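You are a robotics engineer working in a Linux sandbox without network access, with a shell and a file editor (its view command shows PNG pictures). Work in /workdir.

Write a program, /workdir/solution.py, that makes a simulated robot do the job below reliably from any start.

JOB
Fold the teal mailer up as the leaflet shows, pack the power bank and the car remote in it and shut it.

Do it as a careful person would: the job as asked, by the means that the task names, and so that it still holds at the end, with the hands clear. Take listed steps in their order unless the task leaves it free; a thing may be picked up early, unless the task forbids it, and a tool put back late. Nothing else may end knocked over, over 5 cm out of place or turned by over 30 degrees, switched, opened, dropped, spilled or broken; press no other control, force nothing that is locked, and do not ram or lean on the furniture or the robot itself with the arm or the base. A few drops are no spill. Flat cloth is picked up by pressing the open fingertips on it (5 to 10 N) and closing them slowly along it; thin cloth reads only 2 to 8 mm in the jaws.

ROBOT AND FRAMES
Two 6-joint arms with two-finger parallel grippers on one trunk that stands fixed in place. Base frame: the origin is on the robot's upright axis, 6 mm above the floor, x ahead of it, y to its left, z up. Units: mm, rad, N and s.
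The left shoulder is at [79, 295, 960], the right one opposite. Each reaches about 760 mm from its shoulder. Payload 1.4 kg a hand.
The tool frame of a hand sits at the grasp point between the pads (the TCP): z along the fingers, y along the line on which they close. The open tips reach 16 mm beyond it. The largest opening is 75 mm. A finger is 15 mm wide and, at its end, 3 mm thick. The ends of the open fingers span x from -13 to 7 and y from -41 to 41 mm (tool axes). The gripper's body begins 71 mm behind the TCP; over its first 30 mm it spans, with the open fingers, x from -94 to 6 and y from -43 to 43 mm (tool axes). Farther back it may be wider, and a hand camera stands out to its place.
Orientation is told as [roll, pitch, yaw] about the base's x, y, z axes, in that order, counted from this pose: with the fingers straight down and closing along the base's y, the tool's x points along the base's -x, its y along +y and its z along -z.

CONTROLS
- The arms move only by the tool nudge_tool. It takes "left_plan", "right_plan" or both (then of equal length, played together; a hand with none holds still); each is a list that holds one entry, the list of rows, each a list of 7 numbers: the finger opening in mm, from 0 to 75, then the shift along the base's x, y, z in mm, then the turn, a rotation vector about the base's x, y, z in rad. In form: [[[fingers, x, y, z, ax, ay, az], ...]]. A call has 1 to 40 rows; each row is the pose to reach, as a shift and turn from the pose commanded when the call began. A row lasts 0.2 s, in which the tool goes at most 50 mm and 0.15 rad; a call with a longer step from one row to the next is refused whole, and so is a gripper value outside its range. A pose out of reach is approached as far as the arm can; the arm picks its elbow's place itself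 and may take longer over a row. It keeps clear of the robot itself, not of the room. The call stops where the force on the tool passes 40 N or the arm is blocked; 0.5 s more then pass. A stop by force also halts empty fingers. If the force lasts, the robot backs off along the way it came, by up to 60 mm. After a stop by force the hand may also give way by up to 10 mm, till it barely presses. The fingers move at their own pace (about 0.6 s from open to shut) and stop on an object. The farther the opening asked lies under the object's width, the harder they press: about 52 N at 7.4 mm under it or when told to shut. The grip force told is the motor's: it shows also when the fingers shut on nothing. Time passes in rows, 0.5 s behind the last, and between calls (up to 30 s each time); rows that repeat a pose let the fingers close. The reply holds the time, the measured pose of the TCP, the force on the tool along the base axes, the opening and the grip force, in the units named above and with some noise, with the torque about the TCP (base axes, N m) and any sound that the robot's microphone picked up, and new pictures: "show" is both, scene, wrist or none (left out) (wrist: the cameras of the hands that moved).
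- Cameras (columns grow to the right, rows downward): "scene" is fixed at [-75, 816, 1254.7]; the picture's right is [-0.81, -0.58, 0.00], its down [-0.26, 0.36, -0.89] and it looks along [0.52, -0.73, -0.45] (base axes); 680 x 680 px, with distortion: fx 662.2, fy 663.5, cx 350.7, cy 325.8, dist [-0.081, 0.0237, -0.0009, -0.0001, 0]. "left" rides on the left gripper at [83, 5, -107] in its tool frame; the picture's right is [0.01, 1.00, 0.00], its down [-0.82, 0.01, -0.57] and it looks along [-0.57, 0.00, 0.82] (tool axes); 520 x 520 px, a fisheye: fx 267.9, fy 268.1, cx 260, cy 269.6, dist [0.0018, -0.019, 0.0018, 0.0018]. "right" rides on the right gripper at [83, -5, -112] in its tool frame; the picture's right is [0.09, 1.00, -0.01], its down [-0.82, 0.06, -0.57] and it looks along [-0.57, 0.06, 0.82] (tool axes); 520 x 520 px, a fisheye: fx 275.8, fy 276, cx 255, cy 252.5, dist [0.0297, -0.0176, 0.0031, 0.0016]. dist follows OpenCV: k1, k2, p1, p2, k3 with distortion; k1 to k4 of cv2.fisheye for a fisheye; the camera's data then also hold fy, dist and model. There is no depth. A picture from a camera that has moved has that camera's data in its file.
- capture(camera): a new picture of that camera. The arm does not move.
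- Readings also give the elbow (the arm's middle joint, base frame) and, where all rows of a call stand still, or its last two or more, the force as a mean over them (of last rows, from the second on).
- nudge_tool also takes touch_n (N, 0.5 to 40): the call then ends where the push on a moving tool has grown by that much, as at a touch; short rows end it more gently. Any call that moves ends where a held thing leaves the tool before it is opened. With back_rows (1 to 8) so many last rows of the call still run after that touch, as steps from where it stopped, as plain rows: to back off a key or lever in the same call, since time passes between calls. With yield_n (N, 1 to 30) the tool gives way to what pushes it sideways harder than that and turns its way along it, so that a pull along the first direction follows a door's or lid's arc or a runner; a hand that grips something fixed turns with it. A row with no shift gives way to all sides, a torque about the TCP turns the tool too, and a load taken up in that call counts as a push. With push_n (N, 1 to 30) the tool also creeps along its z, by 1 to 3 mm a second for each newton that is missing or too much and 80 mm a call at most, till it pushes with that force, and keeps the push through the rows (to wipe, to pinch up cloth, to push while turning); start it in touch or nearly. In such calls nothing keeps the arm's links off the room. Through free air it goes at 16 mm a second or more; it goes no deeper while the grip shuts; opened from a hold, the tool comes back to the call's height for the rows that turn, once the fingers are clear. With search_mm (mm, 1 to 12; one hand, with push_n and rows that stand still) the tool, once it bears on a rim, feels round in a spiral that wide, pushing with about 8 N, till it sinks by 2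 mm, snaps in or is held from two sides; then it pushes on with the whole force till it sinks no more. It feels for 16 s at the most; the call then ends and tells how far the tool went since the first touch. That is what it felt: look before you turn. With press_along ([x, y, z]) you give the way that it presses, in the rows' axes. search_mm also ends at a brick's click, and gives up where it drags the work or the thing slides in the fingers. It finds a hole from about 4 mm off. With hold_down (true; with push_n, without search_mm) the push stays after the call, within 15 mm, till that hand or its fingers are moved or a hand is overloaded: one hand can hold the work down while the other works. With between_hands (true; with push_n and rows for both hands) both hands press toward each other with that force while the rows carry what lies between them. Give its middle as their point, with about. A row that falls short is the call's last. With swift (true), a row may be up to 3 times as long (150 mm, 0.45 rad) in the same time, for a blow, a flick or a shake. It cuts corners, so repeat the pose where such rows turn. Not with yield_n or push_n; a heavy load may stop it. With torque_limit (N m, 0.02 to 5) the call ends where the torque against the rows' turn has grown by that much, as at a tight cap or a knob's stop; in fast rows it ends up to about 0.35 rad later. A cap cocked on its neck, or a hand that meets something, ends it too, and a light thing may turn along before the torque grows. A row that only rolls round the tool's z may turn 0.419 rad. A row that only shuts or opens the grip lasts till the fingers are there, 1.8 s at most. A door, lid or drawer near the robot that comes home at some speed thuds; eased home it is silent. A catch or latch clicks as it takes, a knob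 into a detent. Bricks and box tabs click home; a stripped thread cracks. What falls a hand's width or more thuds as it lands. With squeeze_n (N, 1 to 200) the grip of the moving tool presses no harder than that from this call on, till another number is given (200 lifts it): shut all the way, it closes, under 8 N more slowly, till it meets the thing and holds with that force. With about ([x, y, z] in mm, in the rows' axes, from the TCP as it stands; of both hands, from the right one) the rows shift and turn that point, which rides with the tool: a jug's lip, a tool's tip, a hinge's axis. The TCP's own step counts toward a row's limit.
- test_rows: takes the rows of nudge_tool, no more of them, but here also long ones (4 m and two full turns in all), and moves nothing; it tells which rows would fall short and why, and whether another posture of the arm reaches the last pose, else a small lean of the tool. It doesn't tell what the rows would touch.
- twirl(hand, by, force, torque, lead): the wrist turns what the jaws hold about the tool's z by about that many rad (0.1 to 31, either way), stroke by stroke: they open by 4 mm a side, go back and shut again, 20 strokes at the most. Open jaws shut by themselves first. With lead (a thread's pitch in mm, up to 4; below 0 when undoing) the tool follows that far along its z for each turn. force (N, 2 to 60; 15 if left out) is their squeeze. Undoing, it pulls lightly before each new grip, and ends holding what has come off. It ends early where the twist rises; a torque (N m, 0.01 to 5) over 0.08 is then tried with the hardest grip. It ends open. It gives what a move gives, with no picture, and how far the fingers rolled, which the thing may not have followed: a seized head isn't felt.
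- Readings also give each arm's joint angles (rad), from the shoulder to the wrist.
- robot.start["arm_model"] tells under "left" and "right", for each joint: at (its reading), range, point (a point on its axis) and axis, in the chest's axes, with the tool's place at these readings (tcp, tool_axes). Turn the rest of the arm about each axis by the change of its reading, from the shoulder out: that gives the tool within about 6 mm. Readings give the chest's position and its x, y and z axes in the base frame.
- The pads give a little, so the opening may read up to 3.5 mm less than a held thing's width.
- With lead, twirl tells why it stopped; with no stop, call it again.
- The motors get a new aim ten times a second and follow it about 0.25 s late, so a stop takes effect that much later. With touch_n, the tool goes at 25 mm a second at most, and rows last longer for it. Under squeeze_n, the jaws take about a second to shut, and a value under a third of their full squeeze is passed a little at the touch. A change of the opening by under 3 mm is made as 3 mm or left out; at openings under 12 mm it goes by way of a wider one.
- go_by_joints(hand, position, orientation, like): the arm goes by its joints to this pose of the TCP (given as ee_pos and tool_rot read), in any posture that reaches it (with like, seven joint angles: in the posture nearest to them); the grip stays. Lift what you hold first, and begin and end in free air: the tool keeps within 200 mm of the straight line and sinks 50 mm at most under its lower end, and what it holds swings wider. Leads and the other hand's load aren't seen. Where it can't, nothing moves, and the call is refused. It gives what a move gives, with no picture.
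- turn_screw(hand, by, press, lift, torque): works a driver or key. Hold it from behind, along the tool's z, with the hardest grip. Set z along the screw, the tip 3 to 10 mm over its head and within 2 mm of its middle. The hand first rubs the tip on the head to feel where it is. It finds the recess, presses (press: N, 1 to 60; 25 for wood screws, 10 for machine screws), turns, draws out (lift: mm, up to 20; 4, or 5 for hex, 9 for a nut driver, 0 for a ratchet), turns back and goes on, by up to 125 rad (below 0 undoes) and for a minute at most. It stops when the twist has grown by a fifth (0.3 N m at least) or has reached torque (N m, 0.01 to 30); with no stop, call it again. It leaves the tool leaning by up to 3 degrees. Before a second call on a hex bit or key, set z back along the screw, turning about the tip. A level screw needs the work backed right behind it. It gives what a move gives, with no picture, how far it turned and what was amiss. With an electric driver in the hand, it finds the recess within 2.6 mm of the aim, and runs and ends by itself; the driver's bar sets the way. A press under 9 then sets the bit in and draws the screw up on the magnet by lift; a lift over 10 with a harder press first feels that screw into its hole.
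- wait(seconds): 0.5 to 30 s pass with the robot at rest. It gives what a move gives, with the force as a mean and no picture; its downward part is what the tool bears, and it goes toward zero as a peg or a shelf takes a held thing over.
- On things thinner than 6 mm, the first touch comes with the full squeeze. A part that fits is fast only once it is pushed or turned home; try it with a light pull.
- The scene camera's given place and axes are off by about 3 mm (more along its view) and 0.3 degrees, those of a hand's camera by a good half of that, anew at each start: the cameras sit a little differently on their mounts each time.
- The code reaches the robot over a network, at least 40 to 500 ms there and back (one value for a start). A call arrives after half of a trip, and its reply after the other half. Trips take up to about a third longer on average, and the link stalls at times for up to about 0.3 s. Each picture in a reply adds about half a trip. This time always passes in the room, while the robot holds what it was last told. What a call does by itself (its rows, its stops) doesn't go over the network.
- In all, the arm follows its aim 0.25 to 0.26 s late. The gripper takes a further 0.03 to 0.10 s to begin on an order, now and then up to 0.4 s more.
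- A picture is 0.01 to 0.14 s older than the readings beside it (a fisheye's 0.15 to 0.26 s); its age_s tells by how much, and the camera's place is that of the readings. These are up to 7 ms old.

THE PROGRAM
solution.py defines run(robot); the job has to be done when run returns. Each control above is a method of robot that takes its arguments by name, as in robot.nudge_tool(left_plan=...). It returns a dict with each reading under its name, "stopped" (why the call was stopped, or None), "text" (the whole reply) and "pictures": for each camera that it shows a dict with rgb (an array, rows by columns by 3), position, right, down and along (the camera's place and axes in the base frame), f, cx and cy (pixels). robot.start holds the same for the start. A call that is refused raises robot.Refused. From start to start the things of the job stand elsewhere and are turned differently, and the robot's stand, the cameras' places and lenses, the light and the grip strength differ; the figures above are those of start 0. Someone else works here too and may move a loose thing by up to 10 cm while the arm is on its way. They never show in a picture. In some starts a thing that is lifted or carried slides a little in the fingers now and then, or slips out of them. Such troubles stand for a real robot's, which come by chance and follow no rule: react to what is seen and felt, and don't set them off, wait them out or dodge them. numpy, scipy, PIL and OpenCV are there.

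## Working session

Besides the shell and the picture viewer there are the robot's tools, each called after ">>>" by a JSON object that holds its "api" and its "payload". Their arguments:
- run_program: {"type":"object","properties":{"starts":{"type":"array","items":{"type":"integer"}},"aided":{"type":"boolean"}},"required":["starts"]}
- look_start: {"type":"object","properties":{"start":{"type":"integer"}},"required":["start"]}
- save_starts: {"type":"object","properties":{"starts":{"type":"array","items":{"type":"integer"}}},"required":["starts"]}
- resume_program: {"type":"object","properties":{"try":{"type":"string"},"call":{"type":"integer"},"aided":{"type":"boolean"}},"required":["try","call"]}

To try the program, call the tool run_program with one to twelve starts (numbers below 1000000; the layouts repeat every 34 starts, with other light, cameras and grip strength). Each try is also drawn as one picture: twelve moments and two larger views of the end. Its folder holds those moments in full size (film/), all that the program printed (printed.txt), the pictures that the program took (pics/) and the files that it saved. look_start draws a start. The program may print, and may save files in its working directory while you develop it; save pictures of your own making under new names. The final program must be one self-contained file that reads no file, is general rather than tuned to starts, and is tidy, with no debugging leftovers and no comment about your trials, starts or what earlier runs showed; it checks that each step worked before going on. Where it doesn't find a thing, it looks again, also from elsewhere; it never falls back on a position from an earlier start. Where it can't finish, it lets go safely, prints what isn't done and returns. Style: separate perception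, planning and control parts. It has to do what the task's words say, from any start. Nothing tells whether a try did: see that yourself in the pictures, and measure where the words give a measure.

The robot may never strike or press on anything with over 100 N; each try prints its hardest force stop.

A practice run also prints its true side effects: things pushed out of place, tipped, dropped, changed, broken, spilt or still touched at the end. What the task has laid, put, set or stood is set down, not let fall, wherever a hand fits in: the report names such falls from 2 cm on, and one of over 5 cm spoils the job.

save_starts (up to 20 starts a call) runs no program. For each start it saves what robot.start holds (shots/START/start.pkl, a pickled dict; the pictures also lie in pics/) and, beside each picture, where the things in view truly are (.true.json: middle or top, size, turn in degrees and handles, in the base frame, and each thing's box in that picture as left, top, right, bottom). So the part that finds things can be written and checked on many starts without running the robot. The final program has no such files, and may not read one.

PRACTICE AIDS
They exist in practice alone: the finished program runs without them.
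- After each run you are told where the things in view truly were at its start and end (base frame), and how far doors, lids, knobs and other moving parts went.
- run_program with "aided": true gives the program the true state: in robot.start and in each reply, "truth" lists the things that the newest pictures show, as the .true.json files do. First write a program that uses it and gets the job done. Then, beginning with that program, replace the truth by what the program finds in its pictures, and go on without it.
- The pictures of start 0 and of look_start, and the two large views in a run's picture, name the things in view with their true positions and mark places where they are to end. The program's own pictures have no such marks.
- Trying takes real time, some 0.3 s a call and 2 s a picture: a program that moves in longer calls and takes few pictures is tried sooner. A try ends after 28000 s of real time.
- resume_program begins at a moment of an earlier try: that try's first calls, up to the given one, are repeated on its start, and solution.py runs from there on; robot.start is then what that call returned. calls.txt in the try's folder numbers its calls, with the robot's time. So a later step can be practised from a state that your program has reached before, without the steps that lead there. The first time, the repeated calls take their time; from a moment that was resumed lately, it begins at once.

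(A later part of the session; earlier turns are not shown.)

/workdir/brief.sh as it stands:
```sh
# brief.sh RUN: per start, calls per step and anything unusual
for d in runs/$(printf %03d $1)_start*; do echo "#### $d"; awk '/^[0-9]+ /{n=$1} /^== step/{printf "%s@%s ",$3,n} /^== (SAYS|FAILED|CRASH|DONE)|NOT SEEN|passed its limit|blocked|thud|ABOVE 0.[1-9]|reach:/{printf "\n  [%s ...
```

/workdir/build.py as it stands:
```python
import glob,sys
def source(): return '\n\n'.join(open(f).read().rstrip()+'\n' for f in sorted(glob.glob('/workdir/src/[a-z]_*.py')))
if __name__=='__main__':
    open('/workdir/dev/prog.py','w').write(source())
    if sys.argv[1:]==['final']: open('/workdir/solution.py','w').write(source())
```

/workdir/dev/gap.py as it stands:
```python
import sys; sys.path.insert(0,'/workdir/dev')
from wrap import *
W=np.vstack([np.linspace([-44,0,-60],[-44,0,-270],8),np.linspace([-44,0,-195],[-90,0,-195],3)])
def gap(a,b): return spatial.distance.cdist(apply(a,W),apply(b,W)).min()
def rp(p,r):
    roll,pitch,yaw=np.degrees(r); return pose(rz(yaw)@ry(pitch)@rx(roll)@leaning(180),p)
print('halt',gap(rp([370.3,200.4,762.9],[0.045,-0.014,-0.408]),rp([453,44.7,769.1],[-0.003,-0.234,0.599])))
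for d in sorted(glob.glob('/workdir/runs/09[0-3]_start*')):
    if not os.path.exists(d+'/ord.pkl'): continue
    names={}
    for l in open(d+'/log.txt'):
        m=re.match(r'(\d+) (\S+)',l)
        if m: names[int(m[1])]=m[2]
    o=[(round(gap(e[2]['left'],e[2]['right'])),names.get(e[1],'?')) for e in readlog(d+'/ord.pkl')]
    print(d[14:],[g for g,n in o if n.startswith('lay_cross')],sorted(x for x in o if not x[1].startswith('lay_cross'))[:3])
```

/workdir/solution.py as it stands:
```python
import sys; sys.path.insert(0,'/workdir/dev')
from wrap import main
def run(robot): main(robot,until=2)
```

>>> {"api": "run_program", "payload": {"starts": [325705,1044,745,857,974,534,933,892], "aided": true}}

```text
start 325705: the program ran to its end; ended at 229 s after 128 calls; force stops 0; side effects: none; picture: runs/096_start325705/film.png
truly, at the start (base frame, mm): teal mailer middle [393.0, 123.0, 746.0], turned -116.0 degrees; power bank middle [560.0, -249.0, 753.0], turned -36.0 degrees; teal mailer inside top [397.0, 121.0, 748.0], turned -116.0 degrees; car remote middle [273.0, 292.0, 753.0], turned -99.0 degrees; teal mailer front wall middle [320.0, 159.0, 746.0], turned to 0.0 degrees (shut 90.0, open 0.0); teal mailer left front ear middle [368.0, 255.0, 746.0], turned to -0.0 degrees (shut 90.0, open 0.0); teal mailer left outer wall middle [445.0, 229.0, 746.0], turned to -0.0 degrees (shut 90.0, open 0.0); teal mailer left wall top middle [459.0, 258.0, 746.0], turned to 0.0 degrees (shut 90.0, open 0.0); teal mailer right front ear middle [274.0, 61.0, 746.0], turned to -0.0 degrees (shut 90.0, open 0.0); teal mailer left inner wall middle [473.0, 286.0, 746.0], turned to 0.0 degrees (shut 90.0, open 0.0); teal mailer left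 back ear middle [512.0, 185.0, 746.0], turned to 0.0 degrees (shut 90.0, open 0.0); teal mailer back wall middle [466.0, 87.0, 746.0], turned to -0.0 degrees (shut 90.0, open 0.0); teal mailer right outer wall middle [342.0, 17.0, 746.0], turned to -0.0 degrees (shut 90.0, open 0.0); teal mailer right wall top middle [327.0, -12.0, 746.0], turned to 0.0 degrees (shut 90.0, open 0.0); teal mailer right back ear middle [418.0, -9.0, 746.0], turned to 0.0 degrees (shut 90.0, open 0.0); teal mailer right inner wall middle [314.0, -40.0, 746.0], turned to 0.0 degrees (shut 90.0, open 0.0)
truly, at the end (base frame, mm): teal mailer middle [408.0, 66.0, 746.0], turned -177.0 degrees; power bank middle [485.0, -330.0, 753.0], turned -5.0 degrees; teal mailer inside top [408.0, 62.0, 748.0], turned -177.0 degrees; car remote middle [412.0, 449.0, 753.0], turned -158.0 degrees; teal mailer front wall middle [403.0, 147.0, 746.0], turned to -0.0 degrees (shut 90.0, open 0.0); teal mailer lid middle [417.0, -95.0, 746.0], turned to 0.0 degrees (shut 90.0, open 0.0); teal mailer back wall middle [412.0, -16.0, 746.0], turned to -0.0 degrees (shut 90.0, open 0.0); teal mailer right lid wing middle [319.0, -101.0, 746.0], turned to 0.1 degrees (shut 90.0, open 0.0); teal mailer tuck flap middle [421.0, -171.0, 746.0], turned to 0.0 degrees (shut 90.0, open 0.0); teal mailer left front ear middle [511.0, 152.0, 746.0], turned to 0.1 degrees (shut 90.0, open 0.0); teal mailer left lid wing middle [515.0, -90.0, 746.0], turned to 0.1 degrees (shut 90.0, open 0.0); teal mailer right front ear middle [295.0, 140.0, 746.0], turned to 0.0 degrees (shut 90.0, open 0.0); teal mailer right back ear middle [304.0, -20.0, 746.0], turned to 0.1 degrees (shut 90.0, open 0.0); teal mailer left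 back ear middle [520.0, -8.0, 746.0], turned to 0.1 degrees (shut 90.0, open 0.0); teal mailer left outer wall middle [525.0, 73.0, 746.0], turned to 0.0 degrees (shut 90.0, open 0.0); teal mailer right outer wall middle [290.0, 59.0, 746.0], turned to 0.0 degrees (shut 90.0, open 0.0)
truly, parts that move: teal mailer front wall turns from 90 (shut) to 0 (open) degrees: 0 at the start, 0 to 0.1 on the way, -0 at the end; teal mailer left front ear turns from 90 (shut) to 0 (open) degrees: -0 at the start, -0 to 0.1 on the way, 0.1 at the end; teal mailer left outer wall turns from 90 (shut) to 0 (open) degrees: -0 at the start, -0 to -0 on the way, 0 at the end; teal mailer left wall top turns from 90 (shut) to 0 (open) degrees: 0 at the start, 0 to 0 on the way, -0 at the end; teal mailer right front ear turns from 90 (shut) to 0 (open) degrees: -0 at the start, -0 to -0 on the way, 0 at the end; teal mailer left inner wall turns from 90 (shut) to 0 (open) degrees: 0 at the start, 0 to 0 on the way, -0 at the end; teal mailer left back ear turns from 90 (shut) to 0 (open) degrees: 0 at the start, 0 to 0.1 on the way, 0.1 at the end; teal mailer back wall turns from 90 (shut) to 0 (open) degrees: -0 at the start, -0 to -0 on the way, -0 at the end

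start 1044: the program ran to its end; ended at 201 s after 119 calls; force stops 0; side effects: none; picture: runs/096_start1044/film.png
truly, at the start (base frame, mm): teal mailer middle [358.0, -118.0, 735.0], turned 114.0 degrees; power bank middle [349.0, -383.0, 741.0], turned 38.0 degrees; teal mailer inside top [354.0, -120.0, 736.0], turned 114.0 degrees; car remote middle [441.0, 245.0, 742.0], turned -68.0 degrees; teal mailer left back ear middle [328.0, -249.0, 735.0], turned to 0.0 degrees (shut 90.0, open 0.0); teal mailer left lid wing middle [250.0, -274.0, 735.0], turned to 0.0 degrees (shut 90.0, open 0.0); teal mailer left outer wall middle [405.0, -226.0, 735.0], turned to -0.0 degrees (shut 90.0, open 0.0); teal mailer back wall middle [283.0, -151.0, 735.0], turned to -0.0 degrees (shut 90.0, open 0.0); teal mailer left wall top middle [418.0, -255.0, 735.0], turned to 0.0 degrees (shut 90.0, open 0.0); teal mailer lid middle [210.0, -184.0, 735.0], turned to -0.0 degrees (shut 90.0, open 0.0); teal mailer left inner wall middle [431.0, -284.0, 735.0], turned to 0.0 degrees (shut 90.0, open 0.0); teal mailer left front ear middle [475.0, -184.0, 735.0], turned to -0.0 degrees (shut 90.0, open 0.0); teal mailer tuck flap middle [140.0, -215.0, 735.0], turned to -0.0 degrees (shut 90.0, open 0.0); teal mailer front wall middle [432.0, -85.0, 735.0], turned to 0.0 degrees (shut 90.0, open 0.0); teal mailer right back ear middle [241.0, -52.0, 735.0], turned to 0.0 degrees (shut 90.0, open 0.0); teal mailer right lid wing middle [170.0, -94.0, 735.0], turned to -0.0 degrees (shut 90.0, open 0.0)
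truly, at the end (base frame, mm): teal mailer middle [404.0, 65.0, 735.0], turned -178.0 degrees; power bank middle [446.0, -452.0, 741.0], turned -22.0 degrees; teal mailer inside top [404.0, 61.0, 736.0], turned -178.0 degrees; car remote middle [481.0, 345.0, 742.0], turned 6.0 degrees; teal mailer lid middle [409.0, -96.0, 735.0], turned to 0.0 degrees (shut 90.0, open 0.0); teal mailer front wall middle [401.0, 147.0, 735.0], turned to -0.0 degrees (shut 90.0, open 0.0); teal mailer tuck flap middle [411.0, -172.0, 735.0], turned to 0.0 degrees (shut 90.0, open 0.0); teal mailer back wall middle [406.0, -16.0, 735.0], turned to -0.0 degrees (shut 90.0, open 0.0); teal mailer right lid wing middle [310.0, -99.0, 735.0], turned to 0.1 degrees (shut 90.0, open 0.0); teal mailer left lid wing middle [507.0, -93.0, 735.0], turned to 0.1 degrees (shut 90.0, open 0.0); teal mailer left front ear middle [509.0, 149.0, 735.0], turned to 0.0 degrees (shut 90.0, open 0.0); teal mailer right front ear middle [293.0, 142.0, 735.0], turned to 0.0 degrees (shut 90.0, open 0.0); teal mailer right back ear middle [298.0, -18.0, 735.0], turned to 0.1 degrees (shut 90.0, open 0.0); teal mailer left outer wall middle [521.0, 69.0, 735.0], turned to 0.0 degrees (shut 90.0, open 0.0); teal mailer left back ear middle [514.0, -11.0, 735.0], turned to 0.0 degrees (shut 90.0, open 0.0); teal mailer right outer wall middle [286.0, 62.0, 735.0], turned to 0.0 degrees (shut 90.0, open 0.0)
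truly, parts that move: teal mailer left back ear turns from 90 (shut) to 0 (open) degrees: 0 at the start, 0 to 0 on the way, 0 at the end; teal mailer left lid wing turns from 90 (shut) to 0 (open) degrees: 0 at the start, 0 to 0.1 on the way, 0.1 at the end; teal mailer left outer wall turns from 90 (shut) to 0 (open) degrees: -0 at the start, -0 to -0 on the way, 0 at the end; teal mailer back wall turns from 90 (shut) to 0 (open) degrees: -0 at the start, -0 to -0 on the way, -0 at the end; teal mailer left wall top turns from 90 (shut) to 0 (open) degrees: 0 at the start, 0 to 0 on the way, 0 at the end; teal mailer lid turns from 90 (shut) to 0 (open) degrees: -0 at the start, -0 to -0 on the way, 0 at the end; teal mailer left inner wall turns from 90 (shut) to 0 (open) degrees: 0 at the start, 0 to 0 on the way, 0 at the end; teal mailer left front ear turns from 90 (shut) to 0 (open) degrees: -0 at the start, -0 to -0 on the way, 0 at the end

start 745: the program ran to its end; ended at 184 s after 113 calls; force stops 0; side effects: none; picture: runs/096_start745/film.png
truly, at the start (base frame, mm): teal mailer middle [395.0, 73.0, 750.0], turned -41.0 degrees; power bank middle [298.0, 537.0, 757.0], turned 26.0 degrees; teal mailer inside top [398.0, 76.0, 752.0], turned -41.0 degrees; car remote middle [407.0, -184.0, 757.0], turned 139.0 degrees; teal mailer front wall middle [342.0, 12.0, 750.0], turned to 0.0 degrees (shut 90.0, open 0.0); teal mailer left front ear middle [261.0, 83.0, 750.0], turned to -0.0 degrees (shut 90.0, open 0.0); teal mailer left inner wall middle [258.0, 192.0, 750.0], turned to 0.0 degrees (shut 90.0, open 0.0); teal mailer right front ear middle [425.0, -58.0, 750.0], turned to -0.0 degrees (shut 90.0, open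 0.0); teal mailer left back ear middle [366.0, 204.0, 750.0], turned to 0.0 degrees (shut 90.0, open 0.0); teal mailer left wall top middle [282.0, 171.0, 750.0], turned to 0.0 degrees (shut 90.0, open 0.0); teal mailer left outer wall middle [306.0, 150.0, 750.0], turned to -0.0 degrees (shut 90.0, open 0.0); teal mailer left lid wing middle [427.0, 260.0, 750.0], turned to 0.0 degrees (shut 90.0, open 0.0); teal mailer right outer wall middle [484.0, -3.0, 750.0], turned to -0.0 degrees (shut 90.0, open 0.0); teal mailer back wall middle [449.0, 135.0, 750.0], turned to -0.0 degrees (shut 90.0, open 0.0); teal mailer right wall top middle [509.0, -25.0, 750.0], turned to 0.0 degrees (shut 90.0, open 0.0); teal mailer lid middle [501.0, 196.0, 750.0], turned to -0.0 degrees (shut 90.0, open 0.0)
truly, at the end (base frame, mm): teal mailer middle [433.0, -62.0, 750.0], turned 0.0 degrees; power bank middle [298.0, 537.0, 757.0], turned 26.0 degrees; teal mailer inside top [433.0, -58.0, 752.0], turned 0.0 degrees; car remote middle [483.0, -342.0, 757.0], turned 174.0 degrees; teal mailer lid middle [434.0, 100.0, 750.0], turned to 0.0 degrees (shut 90.0, open 0.0); teal mailer front wall middle [433.0, -143.0, 750.0], turned to -0.0 degrees (shut 90.0, open 0.0); teal mailer tuck flap middle [435.0, 176.0, 750.0], turned to 0.0 degrees (shut 90.0, open 0.0); teal mailer left lid wing middle [336.0, 101.0, 750.0], turned to 0.1 degrees (shut 90.0, open 0.0); teal mailer left front ear middle [325.0, -141.0, 750.0], turned to 0.0 degrees (shut 90.0, open 0.0); teal mailer back wall middle [434.0, 20.0, 750.0], turned to -0.0 degrees (shut 90.0, open 0.0); teal mailer left outer wall middle [316.0, -61.0, 750.0], turned to 0.0 degrees (shut 90.0, open 0.0); teal mailer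 right lid wing middle [532.0, 99.0, 750.0], turned to 0.1 degrees (shut 90.0, open 0.0); teal mailer right front ear middle [541.0, -143.0, 750.0], turned to 0.1 degrees (shut 90.0, open 0.0); teal mailer right outer wall middle [551.0, -63.0, 750.0], turned to 0.0 degrees (shut 90.0, open 0.0); teal mailer left back ear middle [326.0, 19.0, 750.0], turned to 0.1 degrees (shut 90.0, open 0.0); teal mailer left wall top middle [283.0, -61.0, 750.0], turned to -0.0 degrees (shut 90.0, open 0.0)
truly, parts that move: teal mailer front wall turns from 90 (shut) to 0 (open) degrees: 0 at the start, 0 to 0 on the way, -0 at the end; teal mailer left front ear turns from 90 (shut) to 0 (open) degrees: -0 at the start, -0 to -0 on the way, 0 at the end; teal mailer left inner wall turns from 90 (shut) to 0 (open) degrees: 0 at the start, 0 to 0 on the way, 0 at the end; teal mailer right front ear turns from 90 (shut) to 0 (open) degrees: -0 at the start, -0 to 0.1 on the way, 0.1 at the end; teal mailer left back ear turns from 90 (shut) to 0 (open) degrees: 0 at the start, 0 to 0.1 on the way, 0.1 at the end; teal mailer left wall top turns from 90 (shut) to 0 (open) degrees: 0 at the start, 0 to 0 on the way, -0 at the end; teal mailer left outer wall turns from 90 (shut) to 0 (open) degrees: -0 at the start, -0 to -0 on the way, 0 at the end; teal mailer left lid wing turns from 90 (shut) to 0 (open) degrees: 0 at the start, 0 to 0.1 on the way, 0.1 at the end

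start 857: the program ran to its end; ended at 204 s after 99 calls; force stops 0; side effects: none; picture: runs/096_start857/film.png
truly, at the start (base frame, mm): teal mailer middle [289.0, -32.0, 747.0], turned -98.0 degrees; power bank middle [430.0, 204.0, 754.0], turned 85.0 degrees; teal mailer inside top [293.0, -33.0, 749.0], turned -98.0 degrees; car remote middle [296.0, -424.0, 754.0], turned -146.0 degrees; teal mailer left outer wall middle [307.0, 84.0, 747.0], turned to -0.0 degrees (shut 90.0, open 0.0); teal mailer left front ear middle [226.0, 86.0, 747.0], turned to -0.0 degrees (shut 90.0, open 0.0); teal mailer left wall top middle [311.0, 116.0, 747.0], turned to 0.0 degrees (shut 90.0, open 0.0); teal mailer front wall middle [209.0, -20.0, 747.0], turned to -0.0 degrees (shut 90.0, open 0.0); teal mailer left inner wall middle [316.0, 147.0, 747.0], turned to 0.0 degrees (shut 90.0, open 0.0); teal mailer left back ear middle [384.0, 63.0, 747.0], turned to 0.0 degrees (shut 90.0, open 0.0); teal mailer back wall middle [370.0, -44.0, 747.0], turned to -0.0 degrees (shut 90.0, open 0.0); teal mailer right front ear middle [194.0, -127.0, 747.0], turned to -0.0 degrees (shut 90.0, open 0.0); teal mailer right outer wall middle [272.0, -148.0, 747.0], turned to -0.0 degrees (shut 90.0, open 0.0); teal mailer left lid wing middle [464.0, 41.0, 747.0], turned to 0.0 degrees (shut 90.0, open 0.0); teal mailer lid middle [449.0, -56.0, 747.0], turned to -0.0 degrees (shut 90.0, open 0.0); teal mailer right inner wall middle [263.0, -212.0, 747.0], turned to 0.0 degrees (shut 90.0, open 0.0)
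truly, at the end (base frame, mm): teal mailer middle [401.0, 57.0, 748.0], turned 180.0 degrees; power bank middle [475.0, 345.0, 754.0], turned 6.0 degrees; teal mailer inside top [401.0, 53.0, 749.0], turned 180.0 degrees; car remote middle [296.0, -424.0, 754.0], turned -146.0 degrees; teal mailer back wall middle [401.0, -25.0, 748.0], turned to -0.0 degrees (shut 90.0, open 0.0); teal mailer front wall middle [401.0, 138.0, 748.0], turned to 0.0 degrees (shut 90.0, open 0.0); teal mailer lid middle [401.0, -105.0, 748.0], turned to 0.0 degrees (shut 90.0, open 0.0); teal mailer left lid wing middle [499.0, -105.0, 748.0], turned to 0.1 degrees (shut 90.0, open 0.0); teal mailer left back ear middle [509.0, -23.0, 748.0], turned to 0.1 degrees (shut 90.0, open 0.0); teal mailer left front ear middle [509.0, 137.0, 748.0], turned to 0.0 degrees (shut 90.0, open 0.0); teal mailer right lid wing middle [303.0, -105.0, 748.0], turned to 0.1 degrees (shut 90.0, open 0.0); teal mailer right back ear middle [293.0, -23.0, 748.0], turned to 0.1 degrees (shut 90.0, open 0.0); teal mailer right front ear middle [293.0, 137.0, 748.0], turned to 0.0 degrees (shut 90.0, open 0.0); teal mailer tuck flap middle [401.0, -181.0, 748.0], turned to 0.0 degrees (shut 90.0, open 0.0); teal mailer left outer wall middle [518.0, 57.0, 748.0], turned to 0.0 degrees (shut 90.0, open 0.0); teal mailer right outer wall middle [283.0, 57.0, 748.0], turned to 0.0 degrees (shut 90.0, open 0.0)
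truly, parts that move: teal mailer left outer wall turns from 90 (shut) to 0 (open) degrees: -0 at the start, -0 to -0 on the way, 0 at the end; teal mailer left front ear turns from 90 (shut) to 0 (open) degrees: -0 at the start, -0 to -0 on the way, 0 at the end; teal mailer left wall top turns from 90 (shut) to 0 (open) degrees: 0 at the start, 0 to 0.2 on the way, 0.2 at the end; teal mailer front wall turns from 90 (shut) to 0 (open) degrees: -0 at the start, -0 to -0 on the way, 0 at the end; teal mailer left inner wall turns from 90 (shut) to 0 (open) degrees: 0 at the start, 0 to 0 on the way, 0 at the end; teal mailer left back ear turns from 90 (shut) to 0 (open) degrees: 0 at the start, 0 to 0.1 on the way, 0.1 at the end; teal mailer back wall turns from 90 (shut) to 0 (open) degrees: -0 at the start, -0 to -0 on the way, -0 at the end; teal mailer right front ear turns from 90 (shut) to 0 (open) degrees: -0 at the start, -0 to -0 on the way, 0 at the end

start 974: the program ran to its end; ended at 223 s after 132 calls; force stops 0; side effects: none; picture: runs/096_start974/film.png
truly, at the start (base frame, mm): teal mailer middle [383.0, -29.0, 732.0], turned -91.0 degrees; power bank middle [547.0, -272.0, 738.0], turned 104.0 degrees; teal mailer inside top [387.0, -30.0, 734.0], turned -91.0 degrees; car remote middle [282.0, 168.0, 739.0], turned 119.0 degrees; teal mailer left front ear middle [304.0, 79.0, 732.0], turned to -0.0 degrees (shut 90.0, open 0.0); teal mailer left outer wall middle [384.0, 88.0, 732.0], turned to -0.0 degrees (shut 90.0, open 0.0); teal mailer left wall top middle [385.0, 120.0, 732.0], turned to 0.0 degrees (shut 90.0, open 0.0); teal mailer left inner wall middle [385.0, 152.0, 732.0], turned to 0.0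 degrees (shut 90.0, open 0.0); teal mailer front wall middle [302.0, -29.0, 732.0], turned to 0.0 degrees (shut 90.0, open 0.0); teal mailer left back ear middle [464.0, 77.0, 732.0], turned to 0.0 degrees (shut 90.0, open 0.0); teal mailer back wall middle [465.0, -30.0, 732.0], turned to -0.0 degrees (shut 90.0, open 0.0); teal mailer right front ear middle [302.0, -136.0, 732.0], turned to -0.0 degrees (shut 90.0, open 0.0); teal mailer left lid wing middle [546.0, 67.0, 732.0], turned to 0.0 degrees (shut 90.0, open 0.0); teal mailer right outer wall middle [382.0, -147.0, 732.0], turned to -0.0 degrees (shut 90.0, open 0.0); teal mailer lid middle [545.0, -31.0, 732.0], turned to -0.0 degrees (shut 90.0, open 0.0); teal mailer right back ear middle [462.0, -138.0, 732.0], turned to 0.0 degrees (shut 90.0, open 0.0)
truly, at the end (base frame, mm): teal mailer middle [398.0, 60.0, 732.0], turned -179.0 degrees; power bank middle [478.0, -348.0, 738.0], turned -6.0 degrees; teal mailer inside top [398.0, 56.0, 734.0], turned -179.0 degrees; car remote middle [442.0, 346.0, 739.0], turned -173.0 degrees; teal mailer front wall middle [396.0, 141.0, 732.0], turned to 0.0 degrees (shut 90.0, open 0.0); teal mailer back wall middle [400.0, -22.0, 732.0], turned to -0.0 degrees (shut 90.0, open 0.0); teal mailer lid middle [402.0, -101.0, 732.0], turned to 0.0 degrees (shut 90.0, open 0.0); teal mailer left lid wing middle [500.0, -99.0, 732.0], turned to 0.1 degrees (shut 90.0, open 0.0); teal mailer right lid wing middle [304.0, -104.0, 732.0], turned to 0.1 degrees (shut 90.0, open 0.0); teal mailer left front ear middle [504.0, 143.0, 732.0], turned to 0.0 degrees (shut 90.0, open 0.0); teal mailer left back ear middle [508.0, -17.0, 732.0], turned to 0.1 degrees (shut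 90.0, open 0.0); teal mailer right back ear middle [292.0, -23.0, 732.0], turned to 0.0 degrees (shut 90.0, open 0.0); teal mailer right front ear middle [288.0, 137.0, 732.0], turned to 0.0 degrees (shut 90.0, open 0.0); teal mailer tuck flap middle [404.0, -178.0, 732.0], turned to 0.0 degrees (shut 90.0, open 0.0); teal mailer left outer wall middle [516.0, 63.0, 732.0], turned to 0.0 degrees (shut 90.0, open 0.0); teal mailer right outer wall middle [281.0, 57.0, 732.0], turned to 0.0 degrees (shut 90.0, open 0.0)
truly, parts that move: teal mailer left front ear turns from 90 (shut) to 0 (open) degrees: -0 at the start, -0 to -0 on the way, 0 at the end; teal mailer left outer wall turns from 90 (shut) to 0 (open) degrees: -0 at the start, -0 to -0 on the way, 0 at the end; teal mailer left wall top turns from 90 (shut) to 0 (open) degrees: 0 at the start, 0 to 0 on the way, 0 at the end; teal mailer left inner wall turns from 90 (shut) to 0 (open) degrees: 0 at the start, 0 to 0 on the way, 0 at the end; teal mailer front wall turns from 90 (shut) to 0 (open) degrees: 0 at the start, 0 to 0 on the way, 0 at the end; teal mailer left back ear turns from 90 (shut) to 0 (open) degrees: 0 at the start, 0 to 0.1 on the way, 0.1 at the end; teal mailer back wall turns from 90 (shut) to 0 (open) degrees: -0 at the start, -0 to -0 on the way, -0 at the end; teal mailer right front ear turns from 90 (shut) to 0 (open) degrees: -0 at the start, -0 to -0 on the way, 0 at the end

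start 534: the program ran to its end; ended at 185 s after 108 calls; force stops 0; side effects: none; picture: runs/096_start534/film.png
truly, at the start (base frame, mm): teal mailer middle [358.0, -118.0, 735.0], turned 114.0 degrees; power bank middle [349.0, -383.0, 741.0], turned 38.0 degrees; teal mailer inside top [354.0, -120.0, 736.0], turned 114.0 degrees; car remote middle [441.0, 245.0, 742.0], turned -68.0 degrees; teal mailer left back ear middle [328.0, -249.0, 735.0], turned to 0.0 degrees (shut 90.0, open 0.0); teal mailer left outer wall middle [405.0, -226.0, 735.0], turned to -0.0 degrees (shut 90.0, open 0.0); teal mailer back wall middle [283.0, -151.0, 735.0], turned to -0.0 degrees (shut 90.0, open 0.0); teal mailer left wall top middle [418.0, -255.0, 735.0], turned to 0.0 degrees (shut 90.0, open 0.0); teal mailer left lid wing middle [250.0, -274.0, 735.0], turned to 0.0 degrees (shut 90.0, open 0.0); teal mailer left inner wall middle [431.0, -284.0, 735.0], turned to 0.0 degrees (shut 90.0, open 0.0); teal mailer lid middle [210.0, -184.0, 735.0], turned to -0.0 degrees (shut 90.0, open 0.0); teal mailer left front ear middle [475.0, -184.0, 735.0], turned to -0.0 degrees (shut 90.0, open 0.0); teal mailer front wall middle [432.0, -85.0, 735.0], turned to 0.0 degrees (shut 90.0, open 0.0); teal mailer right back ear middle [241.0, -52.0, 735.0], turned to 0.0 degrees (shut 90.0, open 0.0); teal mailer tuck flap middle [140.0, -215.0, 735.0], turned to -0.0 degrees (shut 90.0, open 0.0); teal mailer right lid wing middle [170.0, -94.0, 735.0], turned to -0.0 degrees (shut 90.0, open 0.0)
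truly, at the end (base frame, mm): teal mailer middle [400.0, 63.0, 735.0], turned -179.0 degrees; power bank middle [447.0, -453.0, 741.0], turned -22.0 degrees; teal mailer inside top [400.0, 59.0, 736.0], turned -179.0 degrees; car remote middle [482.0, 346.0, 742.0], turned 6.0 degrees; teal mailer lid middle [404.0, -99.0, 735.0], turned to 0.0 degrees (shut 90.0, open 0.0); teal mailer front wall middle [398.0, 144.0, 735.0], turned to -0.0 degrees (shut 90.0, open 0.0); teal mailer back wall middle [402.0, -19.0, 735.0], turned to -0.0 degrees (shut 90.0, open 0.0); teal mailer tuck flap middle [405.0, -175.0, 735.0], turned to 0.0 degrees (shut 90.0, open 0.0); teal mailer right lid wing middle [306.0, -101.0, 735.0], turned to 0.1 degrees (shut 90.0, open 0.0); teal mailer left lid wing middle [502.0, -97.0, 735.0], turned to 0.1 degrees (shut 90.0, open 0.0); teal mailer left front ear middle [506.0, 146.0, 735.0], turned to 0.0 degrees (shut 90.0, open 0.0); teal mailer right front ear middle [290.0, 140.0, 735.0], turned to 0.0 degrees (shut 90.0, open 0.0); teal mailer right back ear middle [294.0, -20.0, 735.0], turned to 0.1 degrees (shut 90.0, open 0.0); teal mailer left back ear middle [509.0, -15.0, 735.0], turned to 0.1 degrees (shut 90.0, open 0.0); teal mailer left outer wall middle [517.0, 66.0, 735.0], turned to 0.0 degrees (shut 90.0, open 0.0); teal mailer right outer wall middle [282.0, 60.0, 735.0], turned to 0.0 degrees (shut 90.0, open 0.0)
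truly, parts that move: teal mailer left back ear turns from 90 (shut) to 0 (open) degrees: 0 at the start, 0 to 0.1 on the way, 0.1 at the end; teal mailer left outer wall turns from 90 (shut) to 0 (open) degrees: -0 at the start, -0 to -0 on the way, 0 at the end; teal mailer back wall turns from 90 (shut) to 0 (open) degrees: -0 at the start, -0 to -0 on the way, -0 at the end; teal mailer left wall top turns from 90 (shut) to 0 (open) degrees: 0 at the start, 0 to 0 on the way, -0 at the end; teal mailer left lid wing turns from 90 (shut) to 0 (open) degrees: 0 at the start, 0 to 0.1 on the way, 0.1 at the end; teal mailer left inner wall turns from 90 (shut) to 0 (open) degrees: 0 at the start, 0 to 0 on the way, -0 at the end; teal mailer lid turns from 90 (shut) to 0 (open) degrees: -0 at the start, -0 to -0 on the way, 0 at the end; teal mailer left front ear turns from 90 (shut) to 0 (open) degrees: -0 at the start, -0 to -0 on the way, 0 at the end

start 933: the program ran to its end; ended at 197 s after 100 calls; force stops 0; side effects: none; picture: runs/096_start933/film.png
truly, at the start (base frame, mm): teal mailer middle [307.0, 205.0, 735.0], turned 155.0 degrees; power bank middle [358.0, 375.0, 742.0], turned -124.0 degrees; teal mailer inside top [305.0, 202.0, 737.0], turned 155.0 degrees; car remote middle [547.0, -147.0, 742.0], turned -63.0 degrees; teal mailer front wall middle [341.0, 279.0, 735.0], turned to 0.0 degrees (shut 90.0, open 0.0); teal mailer right front ear middle [242.0, 323.0, 735.0], turned to -0.0 degrees (shut 90.0, open 0.0); teal mailer right outer wall middle [200.0, 255.0, 735.0], turned to -0.0 degrees (shut 90.0, open 0.0); teal mailer right wall top middle [171.0, 268.0, 735.0], turned to 0.0 degrees (shut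 90.0, open 0.0); teal mailer left front ear middle [438.0, 233.0, 735.0], turned to -0.0 degrees (shut 90.0, open 0.0); teal mailer right inner wall middle [142.0, 282.0, 735.0], turned to 0.0 degrees (shut 90.0, open 0.0); teal mailer back wall middle [272.0, 131.0, 735.0], turned to -0.0 degrees (shut 90.0, open 0.0); teal mailer right back ear middle [175.0, 178.0, 735.0], turned to 0.0 degrees (shut 90.0, open 0.0); teal mailer left outer wall middle [413.0, 156.0, 735.0], turned to -0.0 degrees (shut 90.0, open 0.0); teal mailer left wall top middle [443.0, 142.0, 735.0], turned to 0.0 degrees (shut 90.0, open 0.0); teal mailer left back ear middle [371.0, 87.0, 735.0], turned to 0.0 degrees (shut 90.0, open 0.0); teal mailer left inner wall middle [471.0, 129.0, 735.0], turned to 0.0 degrees (shut 90.0, open 0.0)
truly, at the end (base frame, mm): teal mailer middle [412.0, 57.0, 735.0], turned -180.0 degrees; power bank middle [448.0, 398.0, 742.0], turned -165.0 degrees; teal mailer inside top [412.0, 53.0, 737.0], turned -180.0 degrees; car remote middle [495.0, -341.0, 742.0], turned -6.0 degrees; teal mailer front wall middle [412.0, 138.0, 735.0], turned to 0.0 degrees (shut 90.0, open 0.0); teal mailer lid middle [413.0, -105.0, 735.0], turned to 0.0 degrees (shut 90.0, open 0.0); teal mailer back wall middle [413.0, -25.0, 735.0], turned to -0.0 degrees (shut 90.0, open 0.0); teal mailer left lid wing middle [511.0, -105.0, 735.0], turned to 0.1 degrees (shut 90.0, open 0.0); teal mailer left front ear middle [520.0, 137.0, 735.0], turned to 0.0 degrees (shut 90.0, open 0.0); teal mailer tuck flap middle [413.0, -181.0, 735.0], turned to 0.0 degrees (shut 90.0, open 0.0); teal mailer right lid wing middle [315.0, -106.0, 735.0], turned to 0.1 degrees (shut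 90.0, open 0.0); teal mailer left back ear middle [520.0, -23.0, 735.0], turned to 0.0 degrees (shut 90.0, open 0.0); teal mailer right front ear middle [304.0, 136.0, 735.0], turned to 0.0 degrees (shut 90.0, open 0.0); teal mailer left outer wall middle [530.0, 57.0, 735.0], turned to 0.0 degrees (shut 90.0, open 0.0); teal mailer right back ear middle [305.0, -24.0, 735.0], turned to 0.0 degrees (shut 90.0, open 0.0); teal mailer right outer wall middle [295.0, 56.0, 735.0], turned to 0.0 degrees (shut 90.0, open 0.0)
truly, parts that move: teal mailer front wall turns from 90 (shut) to 0 (open) degrees: 0 at the start, 0 to 0 on the way, 0 at the end; teal mailer right front ear turns from 90 (shut) to 0 (open) degrees: -0 at the start, -0 to -0 on the way, 0 at the end; teal mailer right outer wall turns from 90 (shut) to 0 (open) degrees: -0 at the start, -0 to -0 on the way, 0 at the end; teal mailer right wall top turns from 90 (shut) to 0 (open) degrees: 0 at the start, 0 to 0 on the way, -0 at the end; teal mailer left front ear turns from 90 (shut) to 0 (open) degrees: -0 at the start, -0 to -0 on the way, 0 at the end; teal mailer right inner wall turns from 90 (shut) to 0 (open) degrees: 0 at the start, 0 to 0 on the way, -0 at the end; teal mailer back wall turns from 90 (shut) to 0 (open) degrees: -0 at the start, -0 to -0 on the way, -0 at the end; teal mailer right back ear turns from 90 (shut) to 0 (open) degrees: 0 at the start, 0 to 0 on the way, 0 at the end

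start 892: the program ran to its end; ended at 193 s after 117 calls; force stops 0; side effects: none; picture: runs/096_start892/film.png
truly, at the start (base frame, mm): teal mailer middle [445.0, -78.0, 734.0], turned 140.0 degrees; power bank middle [525.0, 120.0, 740.0], turned 105.0 degrees; teal mailer inside top [442.0, -81.0, 735.0], turned 140.0 degrees; car remote middle [231.0, -407.0, 740.0], turned -144.0 degrees; teal mailer left lid wing middle [415.0, -265.0, 734.0], turned to 0.0 degrees (shut 90.0, open 0.0); teal mailer lid middle [340.0, -201.0, 734.0], turned to -0.0 degrees (shut 90.0, open 0.0); teal mailer tuck flap middle [291.0, -259.0, 734.0], turned to -0.0 degrees (shut 90.0, open 0.0); teal mailer left back ear middle [475.0, -209.0, 734.0], turned to 0.0 degrees (shut 90.0, open 0.0); teal mailer back wall middle [392.0, -140.0, 734.0], turned to -0.0 degrees (shut 90.0, open 0.0); teal mailer right lid wing middle [265.0, -138.0, 734.0], turned to 0.0 degrees (shut 90.0, open 0.0); teal mailer left outer wall middle [534.0, -154.0, 734.0], turned to -0.0 degrees (shut 90.0, open 0.0); teal mailer right back ear middle [311.0, -69.0, 734.0], turned to 0.0 degrees (shut 90.0, open 0.0); teal mailer left wall top middle [559.0, -175.0, 734.0], turned to 0.0 degrees (shut 90.0, open 0.0); teal mailer left inner wall middle [583.0, -196.0, 734.0], turned to 0.0 degrees (shut 90.0, open 0.0); teal mailer right outer wall middle [355.0, -2.0, 734.0], turned to -0.0 degrees (shut 90.0, open 0.0); teal mailer left front ear middle [579.0, -87.0, 734.0], turned to -0.0 degrees (shut 90.0, open 0.0)
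truly, at the end (base frame, mm): teal mailer middle [401.0, 60.0, 734.0], turned -180.0 degrees; power bank middle [475.0, 339.0, 740.0], turned -175.0 degrees; teal mailer inside top [401.0, 56.0, 735.0], turned -180.0 degrees; car remote middle [231.0, -407.0, 740.0], turned -144.0 degrees; teal mailer lid middle [401.0, -101.0, 734.0], turned to 0.0 degrees (shut 90.0, open 0.0); teal mailer front wall middle [400.0, 142.0, 734.0], turned to -0.0 degrees (shut 90.0, open 0.0); teal mailer tuck flap middle [402.0, -177.0, 734.0], turned to -0.0 degrees (shut 90.0, open 0.0); teal mailer left lid wing middle [500.0, -101.0, 734.0], turned to 0.1 degrees (shut 90.0, open 0.0); teal mailer left front ear middle [508.0, 141.0, 734.0], turned to 0.0 degrees (shut 90.0, open 0.0); teal mailer left outer wall middle [518.0, 61.0, 734.0], turned to 0.0 degrees (shut 90.0, open 0.0); teal mailer back wall middle [401.0, -21.0, 734.0], turned to -0.0 degrees (shut 90.0, open 0.0); teal mailer right lid wing middle [303.0, -102.0, 734.0], turned to 0.1 degrees (shut 90.0, open 0.0); teal mailer left wall top middle [550.0, 61.0, 734.0], turned to 0.0 degrees (shut 90.0, open 0.0); teal mailer left back ear middle [509.0, -19.0, 734.0], turned to 0.2 degrees (shut 90.0, open 0.0); teal mailer right front ear middle [292.0, 140.0, 734.0], turned to 0.0 degrees (shut 90.0, open 0.0); teal mailer right outer wall middle [283.0, 60.0, 734.0], turned to 0.0 degrees (shut 90.0, open 0.0)
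truly, parts that move: teal mailer left lid wing turns from 90 (shut) to 0 (open) degrees: 0 at the start, 0 to 0.1 on the way, 0.1 at the end; teal mailer lid turns from 90 (shut) to 0 (open) degrees: -0 at the start, -0 to -0 on the way, 0 at the end; teal mailer tuck flap turns from 90 (shut) to 0 (open) degrees: -0 at the start, -0 to -0 on the way, -0 at the end; teal mailer left back ear turns from 90 (shut) to 0 (open) degrees: 0 at the start, 0 to 0.2 on the way, 0.2 at the end; teal mailer back wall turns from 90 (shut) to 0 (open) degrees: -0 at the start, -0 to -0 on the way, -0 at the end; teal mailer right lid wing turns from 90 (shut) to 0 (open) degrees: 0 at the start, 0 to 0.1 on the way, 0.1 at the end; teal mailer left outer wall turns from 90 (shut) to 0 (open) degrees: -0 at the start, -0 to -0 on the way, 0 at the end; teal mailer right back ear turns from 90 (shut) to 0 (open) degrees: 0 at the start, 0 to 0.1 on the way, 0.1 at the end
```

```bash
cd /workdir && bash brief.sh 96; sed -i 's/09\[0-3\]/096/' dev/gap.py; python3 dev/gap.py | cut -c1-110; python3 build.py final && cp solution.py dev/v2.py && awk 'length>130' solution.py | wc -l && python3 -m pyflakes solution.py 2>&1 | head -3; wc -l solution.py
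```

```text
#### runs/096_start1044
0@ 1@52 2@98 
  [117] == DONE
#### runs/096_start325705
0@ 1@78 2@113 
  [126] == DONE
#### runs/096_start534
0@ 1@52 2@87 
  [106] == DONE
#### runs/096_start745
0@ 1@76 2@98 
  [111] == DONE
#### runs/096_start857
0@ 1@56 2@78 
  [97] == DONE
#### runs/096_start892
0@ 1@76 2@102 
  [115] == DONE
#### runs/096_start933
0@ 1@38 2@73 
  [98] == DONE
#### runs/096_start974
0@ 1@82 2@117 
  [130] == DONE
halt 99.74589333688587
096_start1044 [128, 155, 149, 123, 131, 129, 119, 116, 118] [(203, 'find_blank+5'), (205, 'find_blank+5'), (20
096_start325705 [114, 172, 165, 126, 151, 149] [(185, 'survey+6'), (202, 'find_blank+5'), (202, 'find_blank+5'
096_start534 [128, 154, 148, 122, 131, 129, 117, 115, 115] [(204, 'find_blank+5'), (205, 'find_blank+5'), (208
096_start745 [136, 147, 144, 132, 128, 130] [(184, 'survey+6'), (209, 'find_blank+5'), (209, 'find_blank+5')]
096_start857 [137, 159, 157, 142, 136, 136, 134, 138, 135] [(208, 'find_blank+5'), (208, 'find_blank+5'), (209
096_start892 [135, 159, 154, 121, 122, 121] [(195, 'survey+6'), (210, 'find_blank+5'), (212, 'find_blank+5')]
096_start933 [143, 147, 149, 150, 149, 148, 143, 139, 141, 143, 147, 144] [(206, 'survey+6'), (209, 'find_blan
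096_start974 [121, 165, 163, 128, 172, 167] [(212, 'find_blank+5'), (215, 'find_blank+5'), (215, 'find_blank+5
0
python3.13: No module named pyflakes
1961 solution.py
```

>>> {"api": "run_program", "payload": {"starts": [604152,979490,758606,700502,231570,205791,772837,222746,430365,336275,27415,405793]}}

```text
start 604152: the program ran to its end; ended at 823 s after 419 calls; force stops 0; side effects: none; picture: runs/097_start604152/film.png
truly, at the start (base frame, mm): teal mailer middle [436.0, 122.0, 741.0], turned -62.0 degrees; power bank middle [446.0, -158.0, 748.0], turned 70.0 degrees; teal mailer inside top [440.0, 124.0, 742.0], turned -62.0 degrees; car remote middle [319.0, 436.0, 747.0], turned 101.0 degrees; teal mailer front wall middle [365.0, 84.0, 741.0], turned to 0.0 degrees (shut 90.0, open 0.0); teal mailer right front ear middle [417.0, -11.0, 741.0], turned to -0.0 degrees (shut 90.0, open 0.0); teal mailer left inner wall middle [350.0, 282.0, 741.0], turned to 0.0 degrees (shut 90.0, open 0.0); teal mailer left wall top middle [365.0, 254.0, 741.0], turned to 0.0 degrees (shut 90.0, open 0.0); teal mailer left front ear middle [314.0, 179.0, 741.0], turned to -0.0 degrees (shut 90.0, open 0.0); teal mailer left outer wall middle [380.0, 226.0, 741.0], turned to -0.0 degrees (shut 90.0, open 0.0); teal mailer right outer wall middle [492.0, 19.0, 741.0], turned to -0.0 degrees (shut 90.0, open 0.0); teal mailer left back ear middle [455.0, 255.0, 741.0], turned to 0.0 degrees (shut 90.0, open 0.0); teal mailer right wall top middle [507.0, -10.0, 741.0], turned to 0.0 degrees (shut 90.0, open 0.0); teal mailer right inner wall middle [522.0, -38.0, 741.0], turned to 0.0 degrees (shut 90.0, open 0.0); teal mailer back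 wall middle [508.0, 161.0, 741.0], turned to -0.0 degrees (shut 90.0, open 0.0); teal mailer left lid wing middle [532.0, 285.0, 741.0], turned to 0.0 degrees (shut 90.0, open 0.0)
truly, at the end (base frame, mm): teal mailer middle [436.0, 16.0, 741.0], turned -94.0 degrees; teal mailer left wall top middle [442.0, 101.0, 799.0], turned to 82.2 degrees (shut 90.0, open 0.0); teal mailer left outer wall middle [442.0, 105.0, 770.0], turned to 89.6 degrees (shut 90.0, open 0.0); teal mailer left inner wall middle [442.0, 98.0, 771.0], turned to 97.0 degrees (shut 90.0, open 0.0); teal mailer right wall top middle [429.0, -69.0, 799.0], turned to 80.3 degrees (shut 90.0, open 0.0); teal mailer right outer wall middle [429.0, -72.0, 770.0], turned to 89.6 degrees (shut 90.0, open 0.0); teal mailer right inner wall middle [429.0, -65.0, 771.0], turned to 98.9 degrees (shut 90.0, open 0.0); teal mailer front wall middle [383.0, 20.0, 769.0], turned to 89.1 degrees (shut 90.0, open 0.0); teal mailer lid middle [436.0, 16.0, 796.0], turned to 91.3 degrees (shut 90.0, open 0.0)
truly, parts that move: teal mailer front wall turns from 90 (shut) to 0 (open) degrees: 0 at the start, 0 to 159.7 on the way, 89.1 at the end; teal mailer right front ear turns from 90 (shut) to 0 (open) degrees: -0 at the start, -68.1 to 163.8 on the way, 89.5 at the end; teal mailer left inner wall turns from 90 (shut) to 0 (open) degrees: 0 at the start, 0 to 111.5 on the way, 97 at the end; teal mailer left wall top turns from 90 (shut) to 0 (open) degrees: 0 at the start, 0 to 99.1 on the way, 82.2 at the end; teal mailer left front ear turns from 90 (shut) to 0 (open) degrees: -0 at the start, -68.1 to 162.1 on the way, 89.5 at the end; teal mailer left outer wall turns from 90 (shut) to 0 (open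) degrees: -0 at the start, -0 to 90.5 on the way, 89.6 at the end; teal mailer right outer wall turns from 90 (shut) to 0 (open) degrees: -0 at the start, -0 to 90.7 on the way, 89.6 at the end; teal mailer left back ear turns from 90 (shut) to 0 (open) degrees: 0 at the start, -42.1 to 160.6 on the way, 89.5 at the end
The mailer is folded, packed and shut.

start 979490: the program ran to its end; ended at 304 s after 170 calls; force stops 0; side effects: none; picture: runs/097_start979490/film.png
truly, at the start (base frame, mm): teal mailer middle [469.0, 135.0, 741.0], turned -122.0 degrees; power bank middle [492.0, -294.0, 747.0], turned 32.0 degrees; teal mailer inside top [473.0, 133.0, 742.0], turned -122.0 degrees; car remote middle [536.0, 402.0, 748.0], turned 82.0 degrees; teal mailer left front ear middle [458.0, 269.0, 741.0], turned to -0.0 degrees (shut 90.0, open 0.0)
truly, at the end (base frame, mm): teal mailer middle [469.0, 135.0, 741.0], turned -122.0 degrees; power bank middle [492.0, -294.0, 747.0], turned 32.0 degrees; teal mailer inside top [473.0, 133.0, 742.0], turned -122.0 degrees; car remote middle [536.0, 402.0, 748.0], turned 82.0 degrees; teal mailer left front ear middle [458.0, 269.0, 741.0], turned to -0.0 degrees (shut 90.0, open 0.0); teal mailer front wall middle [400.0, 178.0, 741.0], turned to 0.0 degrees (shut 90.0, open 0.0); teal mailer left outer wall middle [531.0, 235.0, 741.0], turned to -0.0 degrees (shut 90.0, open 0.0); teal mailer left wall top middle [548.0, 263.0, 741.0], turned to 0.0 degrees (shut 90.0, open 0.0); teal mailer left inner wall middle [565.0, 290.0, 741.0], turned to 0.0 degrees (shut 90.0, open 0.0); teal mailer right front ear middle [344.0, 86.0, 741.0], turned to -0.0 degrees (shut 90.0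, open 0.0); teal mailer left back ear middle [594.0, 185.0, 741.0], turned to 0.0 degrees (shut 90.0, open 0.0); teal mailer right outer wall middle [407.0, 36.0, 741.0], turned to -0.0 degrees (shut 90.0, open 0.0); teal mailer right inner wall middle [374.0, -19.0, 741.0], turned to 0.0 degrees (shut 90.0, open 0.0); teal mailer back wall middle [539.0, 92.0, 741.0], turned to -0.0 degrees (shut 90.0, open 0.0); teal mailer right wall top middle [390.0, 8.0, 741.0], turned to 0.0 degrees (shut 90.0, open 0.0)
truly, parts that move: teal mailer left front ear turns from 90 (shut) to 0 (open) degrees: -0 at the start, -0 to -0 on the way, -0 at the end; teal mailer front wall turns from 90 (shut) to 0 (open) degrees: 0 at the start, 0 to 0 on the way, 0 at the end; teal mailer left outer wall turns from 90 (shut) to 0 (open) degrees: -0 at the start, -0 to -0 on the way, -0 at the end; teal mailer left wall top turns from 90 (shut) to 0 (open) degrees: 0 at the start, 0 to 0 on the way, 0 at the end; teal mailer left inner wall turns from 90 (shut) to 0 (open) degrees: 0 at the start, 0 to 0 on the way, 0 at the end; teal mailer right front ear turns from 90 (shut) to 0 (open) degrees: -0 at the start, -0 to -0 on the way, -0 at the end; teal mailer left back ear turns from 90 (shut) to 0 (open) degrees: 0 at the start, 0 to 0 on the way, 0 at the end; teal mailer right outer wall turns from 90 (shut) to 0 (open) degrees: -0 at the start, -0 to -0 on the way, -0 at the end
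Trying again, as the power bank is not to be seen
Trying again, as the power bank is not to be seen
Stopped, as the power bank is not to be seen. Not done: clear the table around it; slide it into reach; fold up the front and the back wall; turn the box; fold the ears in; fold the first side wall; fold the second side wall; pack the car remote and the power bank; fold the flaps of the lid; set its wings square; shut the lid.

start 758606: the program ran to its end; ended at 787 s after 404 calls; force stops 0; side effects: none; picture: runs/097_start758606/film.png
truly, at the start (base frame, mm): teal mailer middle [319.0, -45.0, 746.0], turned -87.0 degrees; power bank middle [333.0, -458.0, 753.0], turned 61.0 degrees; teal mailer inside top [323.0, -44.0, 748.0], turned -87.0 degrees; car remote middle [396.0, 190.0, 753.0], turned -18.0 degrees; teal mailer left front ear middle [233.0, 59.0, 746.0], turned to -0.0 degrees (shut 90.0, open 0.0); teal mailer left outer wall middle [312.0, 73.0, 746.0], turned to -0.0 degrees (shut 90.0, open 0.0); teal mailer left wall top middle [311.0, 105.0, 746.0], turned to 0.0 degrees (shut 90.0, open 0.0); teal mailer right inner wall middle [329.0, -226.0, 746.0], turned to 0.0 degrees (shut 90.0, open 0.0); teal mailer left inner wall middle [309.0, 137.0, 746.0], turned to 0.0 degrees (shut 90.0, open 0.0); teal mailer right wall top middle [327.0, -194.0, 746.0], turned to 0.0 degrees (shut 90.0, open 0.0); teal mailer front wall middle [238.0, -49.0, 746.0], turned to 0.0 degrees (shut 90.0, open 0.0); teal mailer right outer wall middle [325.0, -162.0, 746.0], turned to -0.0 degrees (shut 90.0, open 0.0); teal mailer left back ear middle [393.0, 67.0, 746.0], turned to 0.0 degrees (shut 90.0, open 0.0); teal mailer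 right back ear middle [405.0, -148.0, 746.0], turned to 0.0 degrees (shut 90.0, open 0.0); teal mailer back wall middle [400.0, -40.0, 746.0], turned to -0.0 degrees (shut 90.0, open 0.0); teal mailer right front ear middle [245.0, -157.0, 746.0], turned to -0.0 degrees (shut 90.0, open 0.0)
truly, at the end (base frame, mm): teal mailer middle [420.0, 18.0, 746.0], turned -95.0 degrees; teal mailer left wall top middle [428.0, 103.0, 805.0], turned to 79.8 degrees (shut 90.0, open 0.0); teal mailer left outer wall middle [428.0, 106.0, 775.0], turned to 89.6 degrees (shut 90.0, open 0.0); teal mailer left inner wall middle [427.0, 99.0, 777.0], turned to 99.4 degrees (shut 90.0, open 0.0); teal mailer right wall top middle [412.0, -67.0, 805.0], turned to 79.7 degrees (shut 90.0, open 0.0); teal mailer right outer wall middle [411.0, -70.0, 775.0], turned to 89.6 degrees (shut 90.0, open 0.0); teal mailer right inner wall middle [412.0, -63.0, 777.0], turned to 99.4 degrees (shut 90.0, open 0.0); teal mailer front wall middle [367.0, 23.0, 775.0], turned to 89.1 degrees (shut 90.0, open 0.0); teal mailer lid middle [420.0, 18.0, 802.0], turned to 91.3 degrees (shut 90.0, open 0.0); teal mailer back wall middle [471.0, 13.0, 775.0], turned to 91.3 degrees (shut 90.0, open 0.0)
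truly, parts that move: teal mailer left front ear turns from 90 (shut) to 0 (open) degrees: -0 at the start, -66 to 159.9 on the way, 89.5 at the end; teal mailer left outer wall turns from 90 (shut) to 0 (open) degrees: -0 at the start, -0 to 90.5 on the way, 89.6 at the end; teal mailer left wall top turns from 90 (shut) to 0 (open) degrees: 0 at the start, 0 to 98.1 on the way, 79.8 at the end; teal mailer right inner wall turns from 90 (shut) to 0 (open) degrees: 0 at the start, 0 to 111.2 on the way, 99.4 at the end; teal mailer left inner wall turns from 90 (shut) to 0 (open) degrees: 0 at the start, 0 to 111.3 on the way, 99.4 at the end; teal mailer right wall top turns from 90 (shut) to 0 (open) degrees: 0 at the start, 0 to 99 on the way, 79.7 at the end; teal mailer front wall turns from 90 (shut) to 0 (open) degrees: 0 at the start, 0 to 158.6 on the way, 89.1 at the end; teal mailer right outer wall turns from 90 (shut) to 0 (open) degrees: -0 at the start, -0 to 90.6 on the way, 89.6 at the end
Trying again, as stopped in row 17 (right hand): the arm was blocked; the commanded pose is now the measured one
The mailer is folded, packed and shut.

start 700502: the program ran to its end; ended at 907 s after 417 calls; force stops 0; side effects: none; picture: runs/097_start700502/film.png
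truly, at the start (base frame, mm): teal mailer middle [460.0, -10.0, 736.0], turned 77.0 degrees; power bank middle [431.0, 468.0, 743.0], turned -153.0 degrees; teal mailer inside top [456.0, -9.0, 737.0], turned 77.0 degrees; car remote middle [590.0, -259.0, 742.0], turned 85.0 degrees; teal mailer left inner wall middle [420.0, -187.0, 736.0], turned to 0.0 degrees (shut 90.0, open 0.0); teal mailer left wall top middle [427.0, -156.0, 736.0], turned to 0.0 degrees (shut 90.0, open 0.0); teal mailer left outer wall middle [434.0, -125.0, 736.0], turned to -0.0 degrees (shut 90.0, open 0.0)
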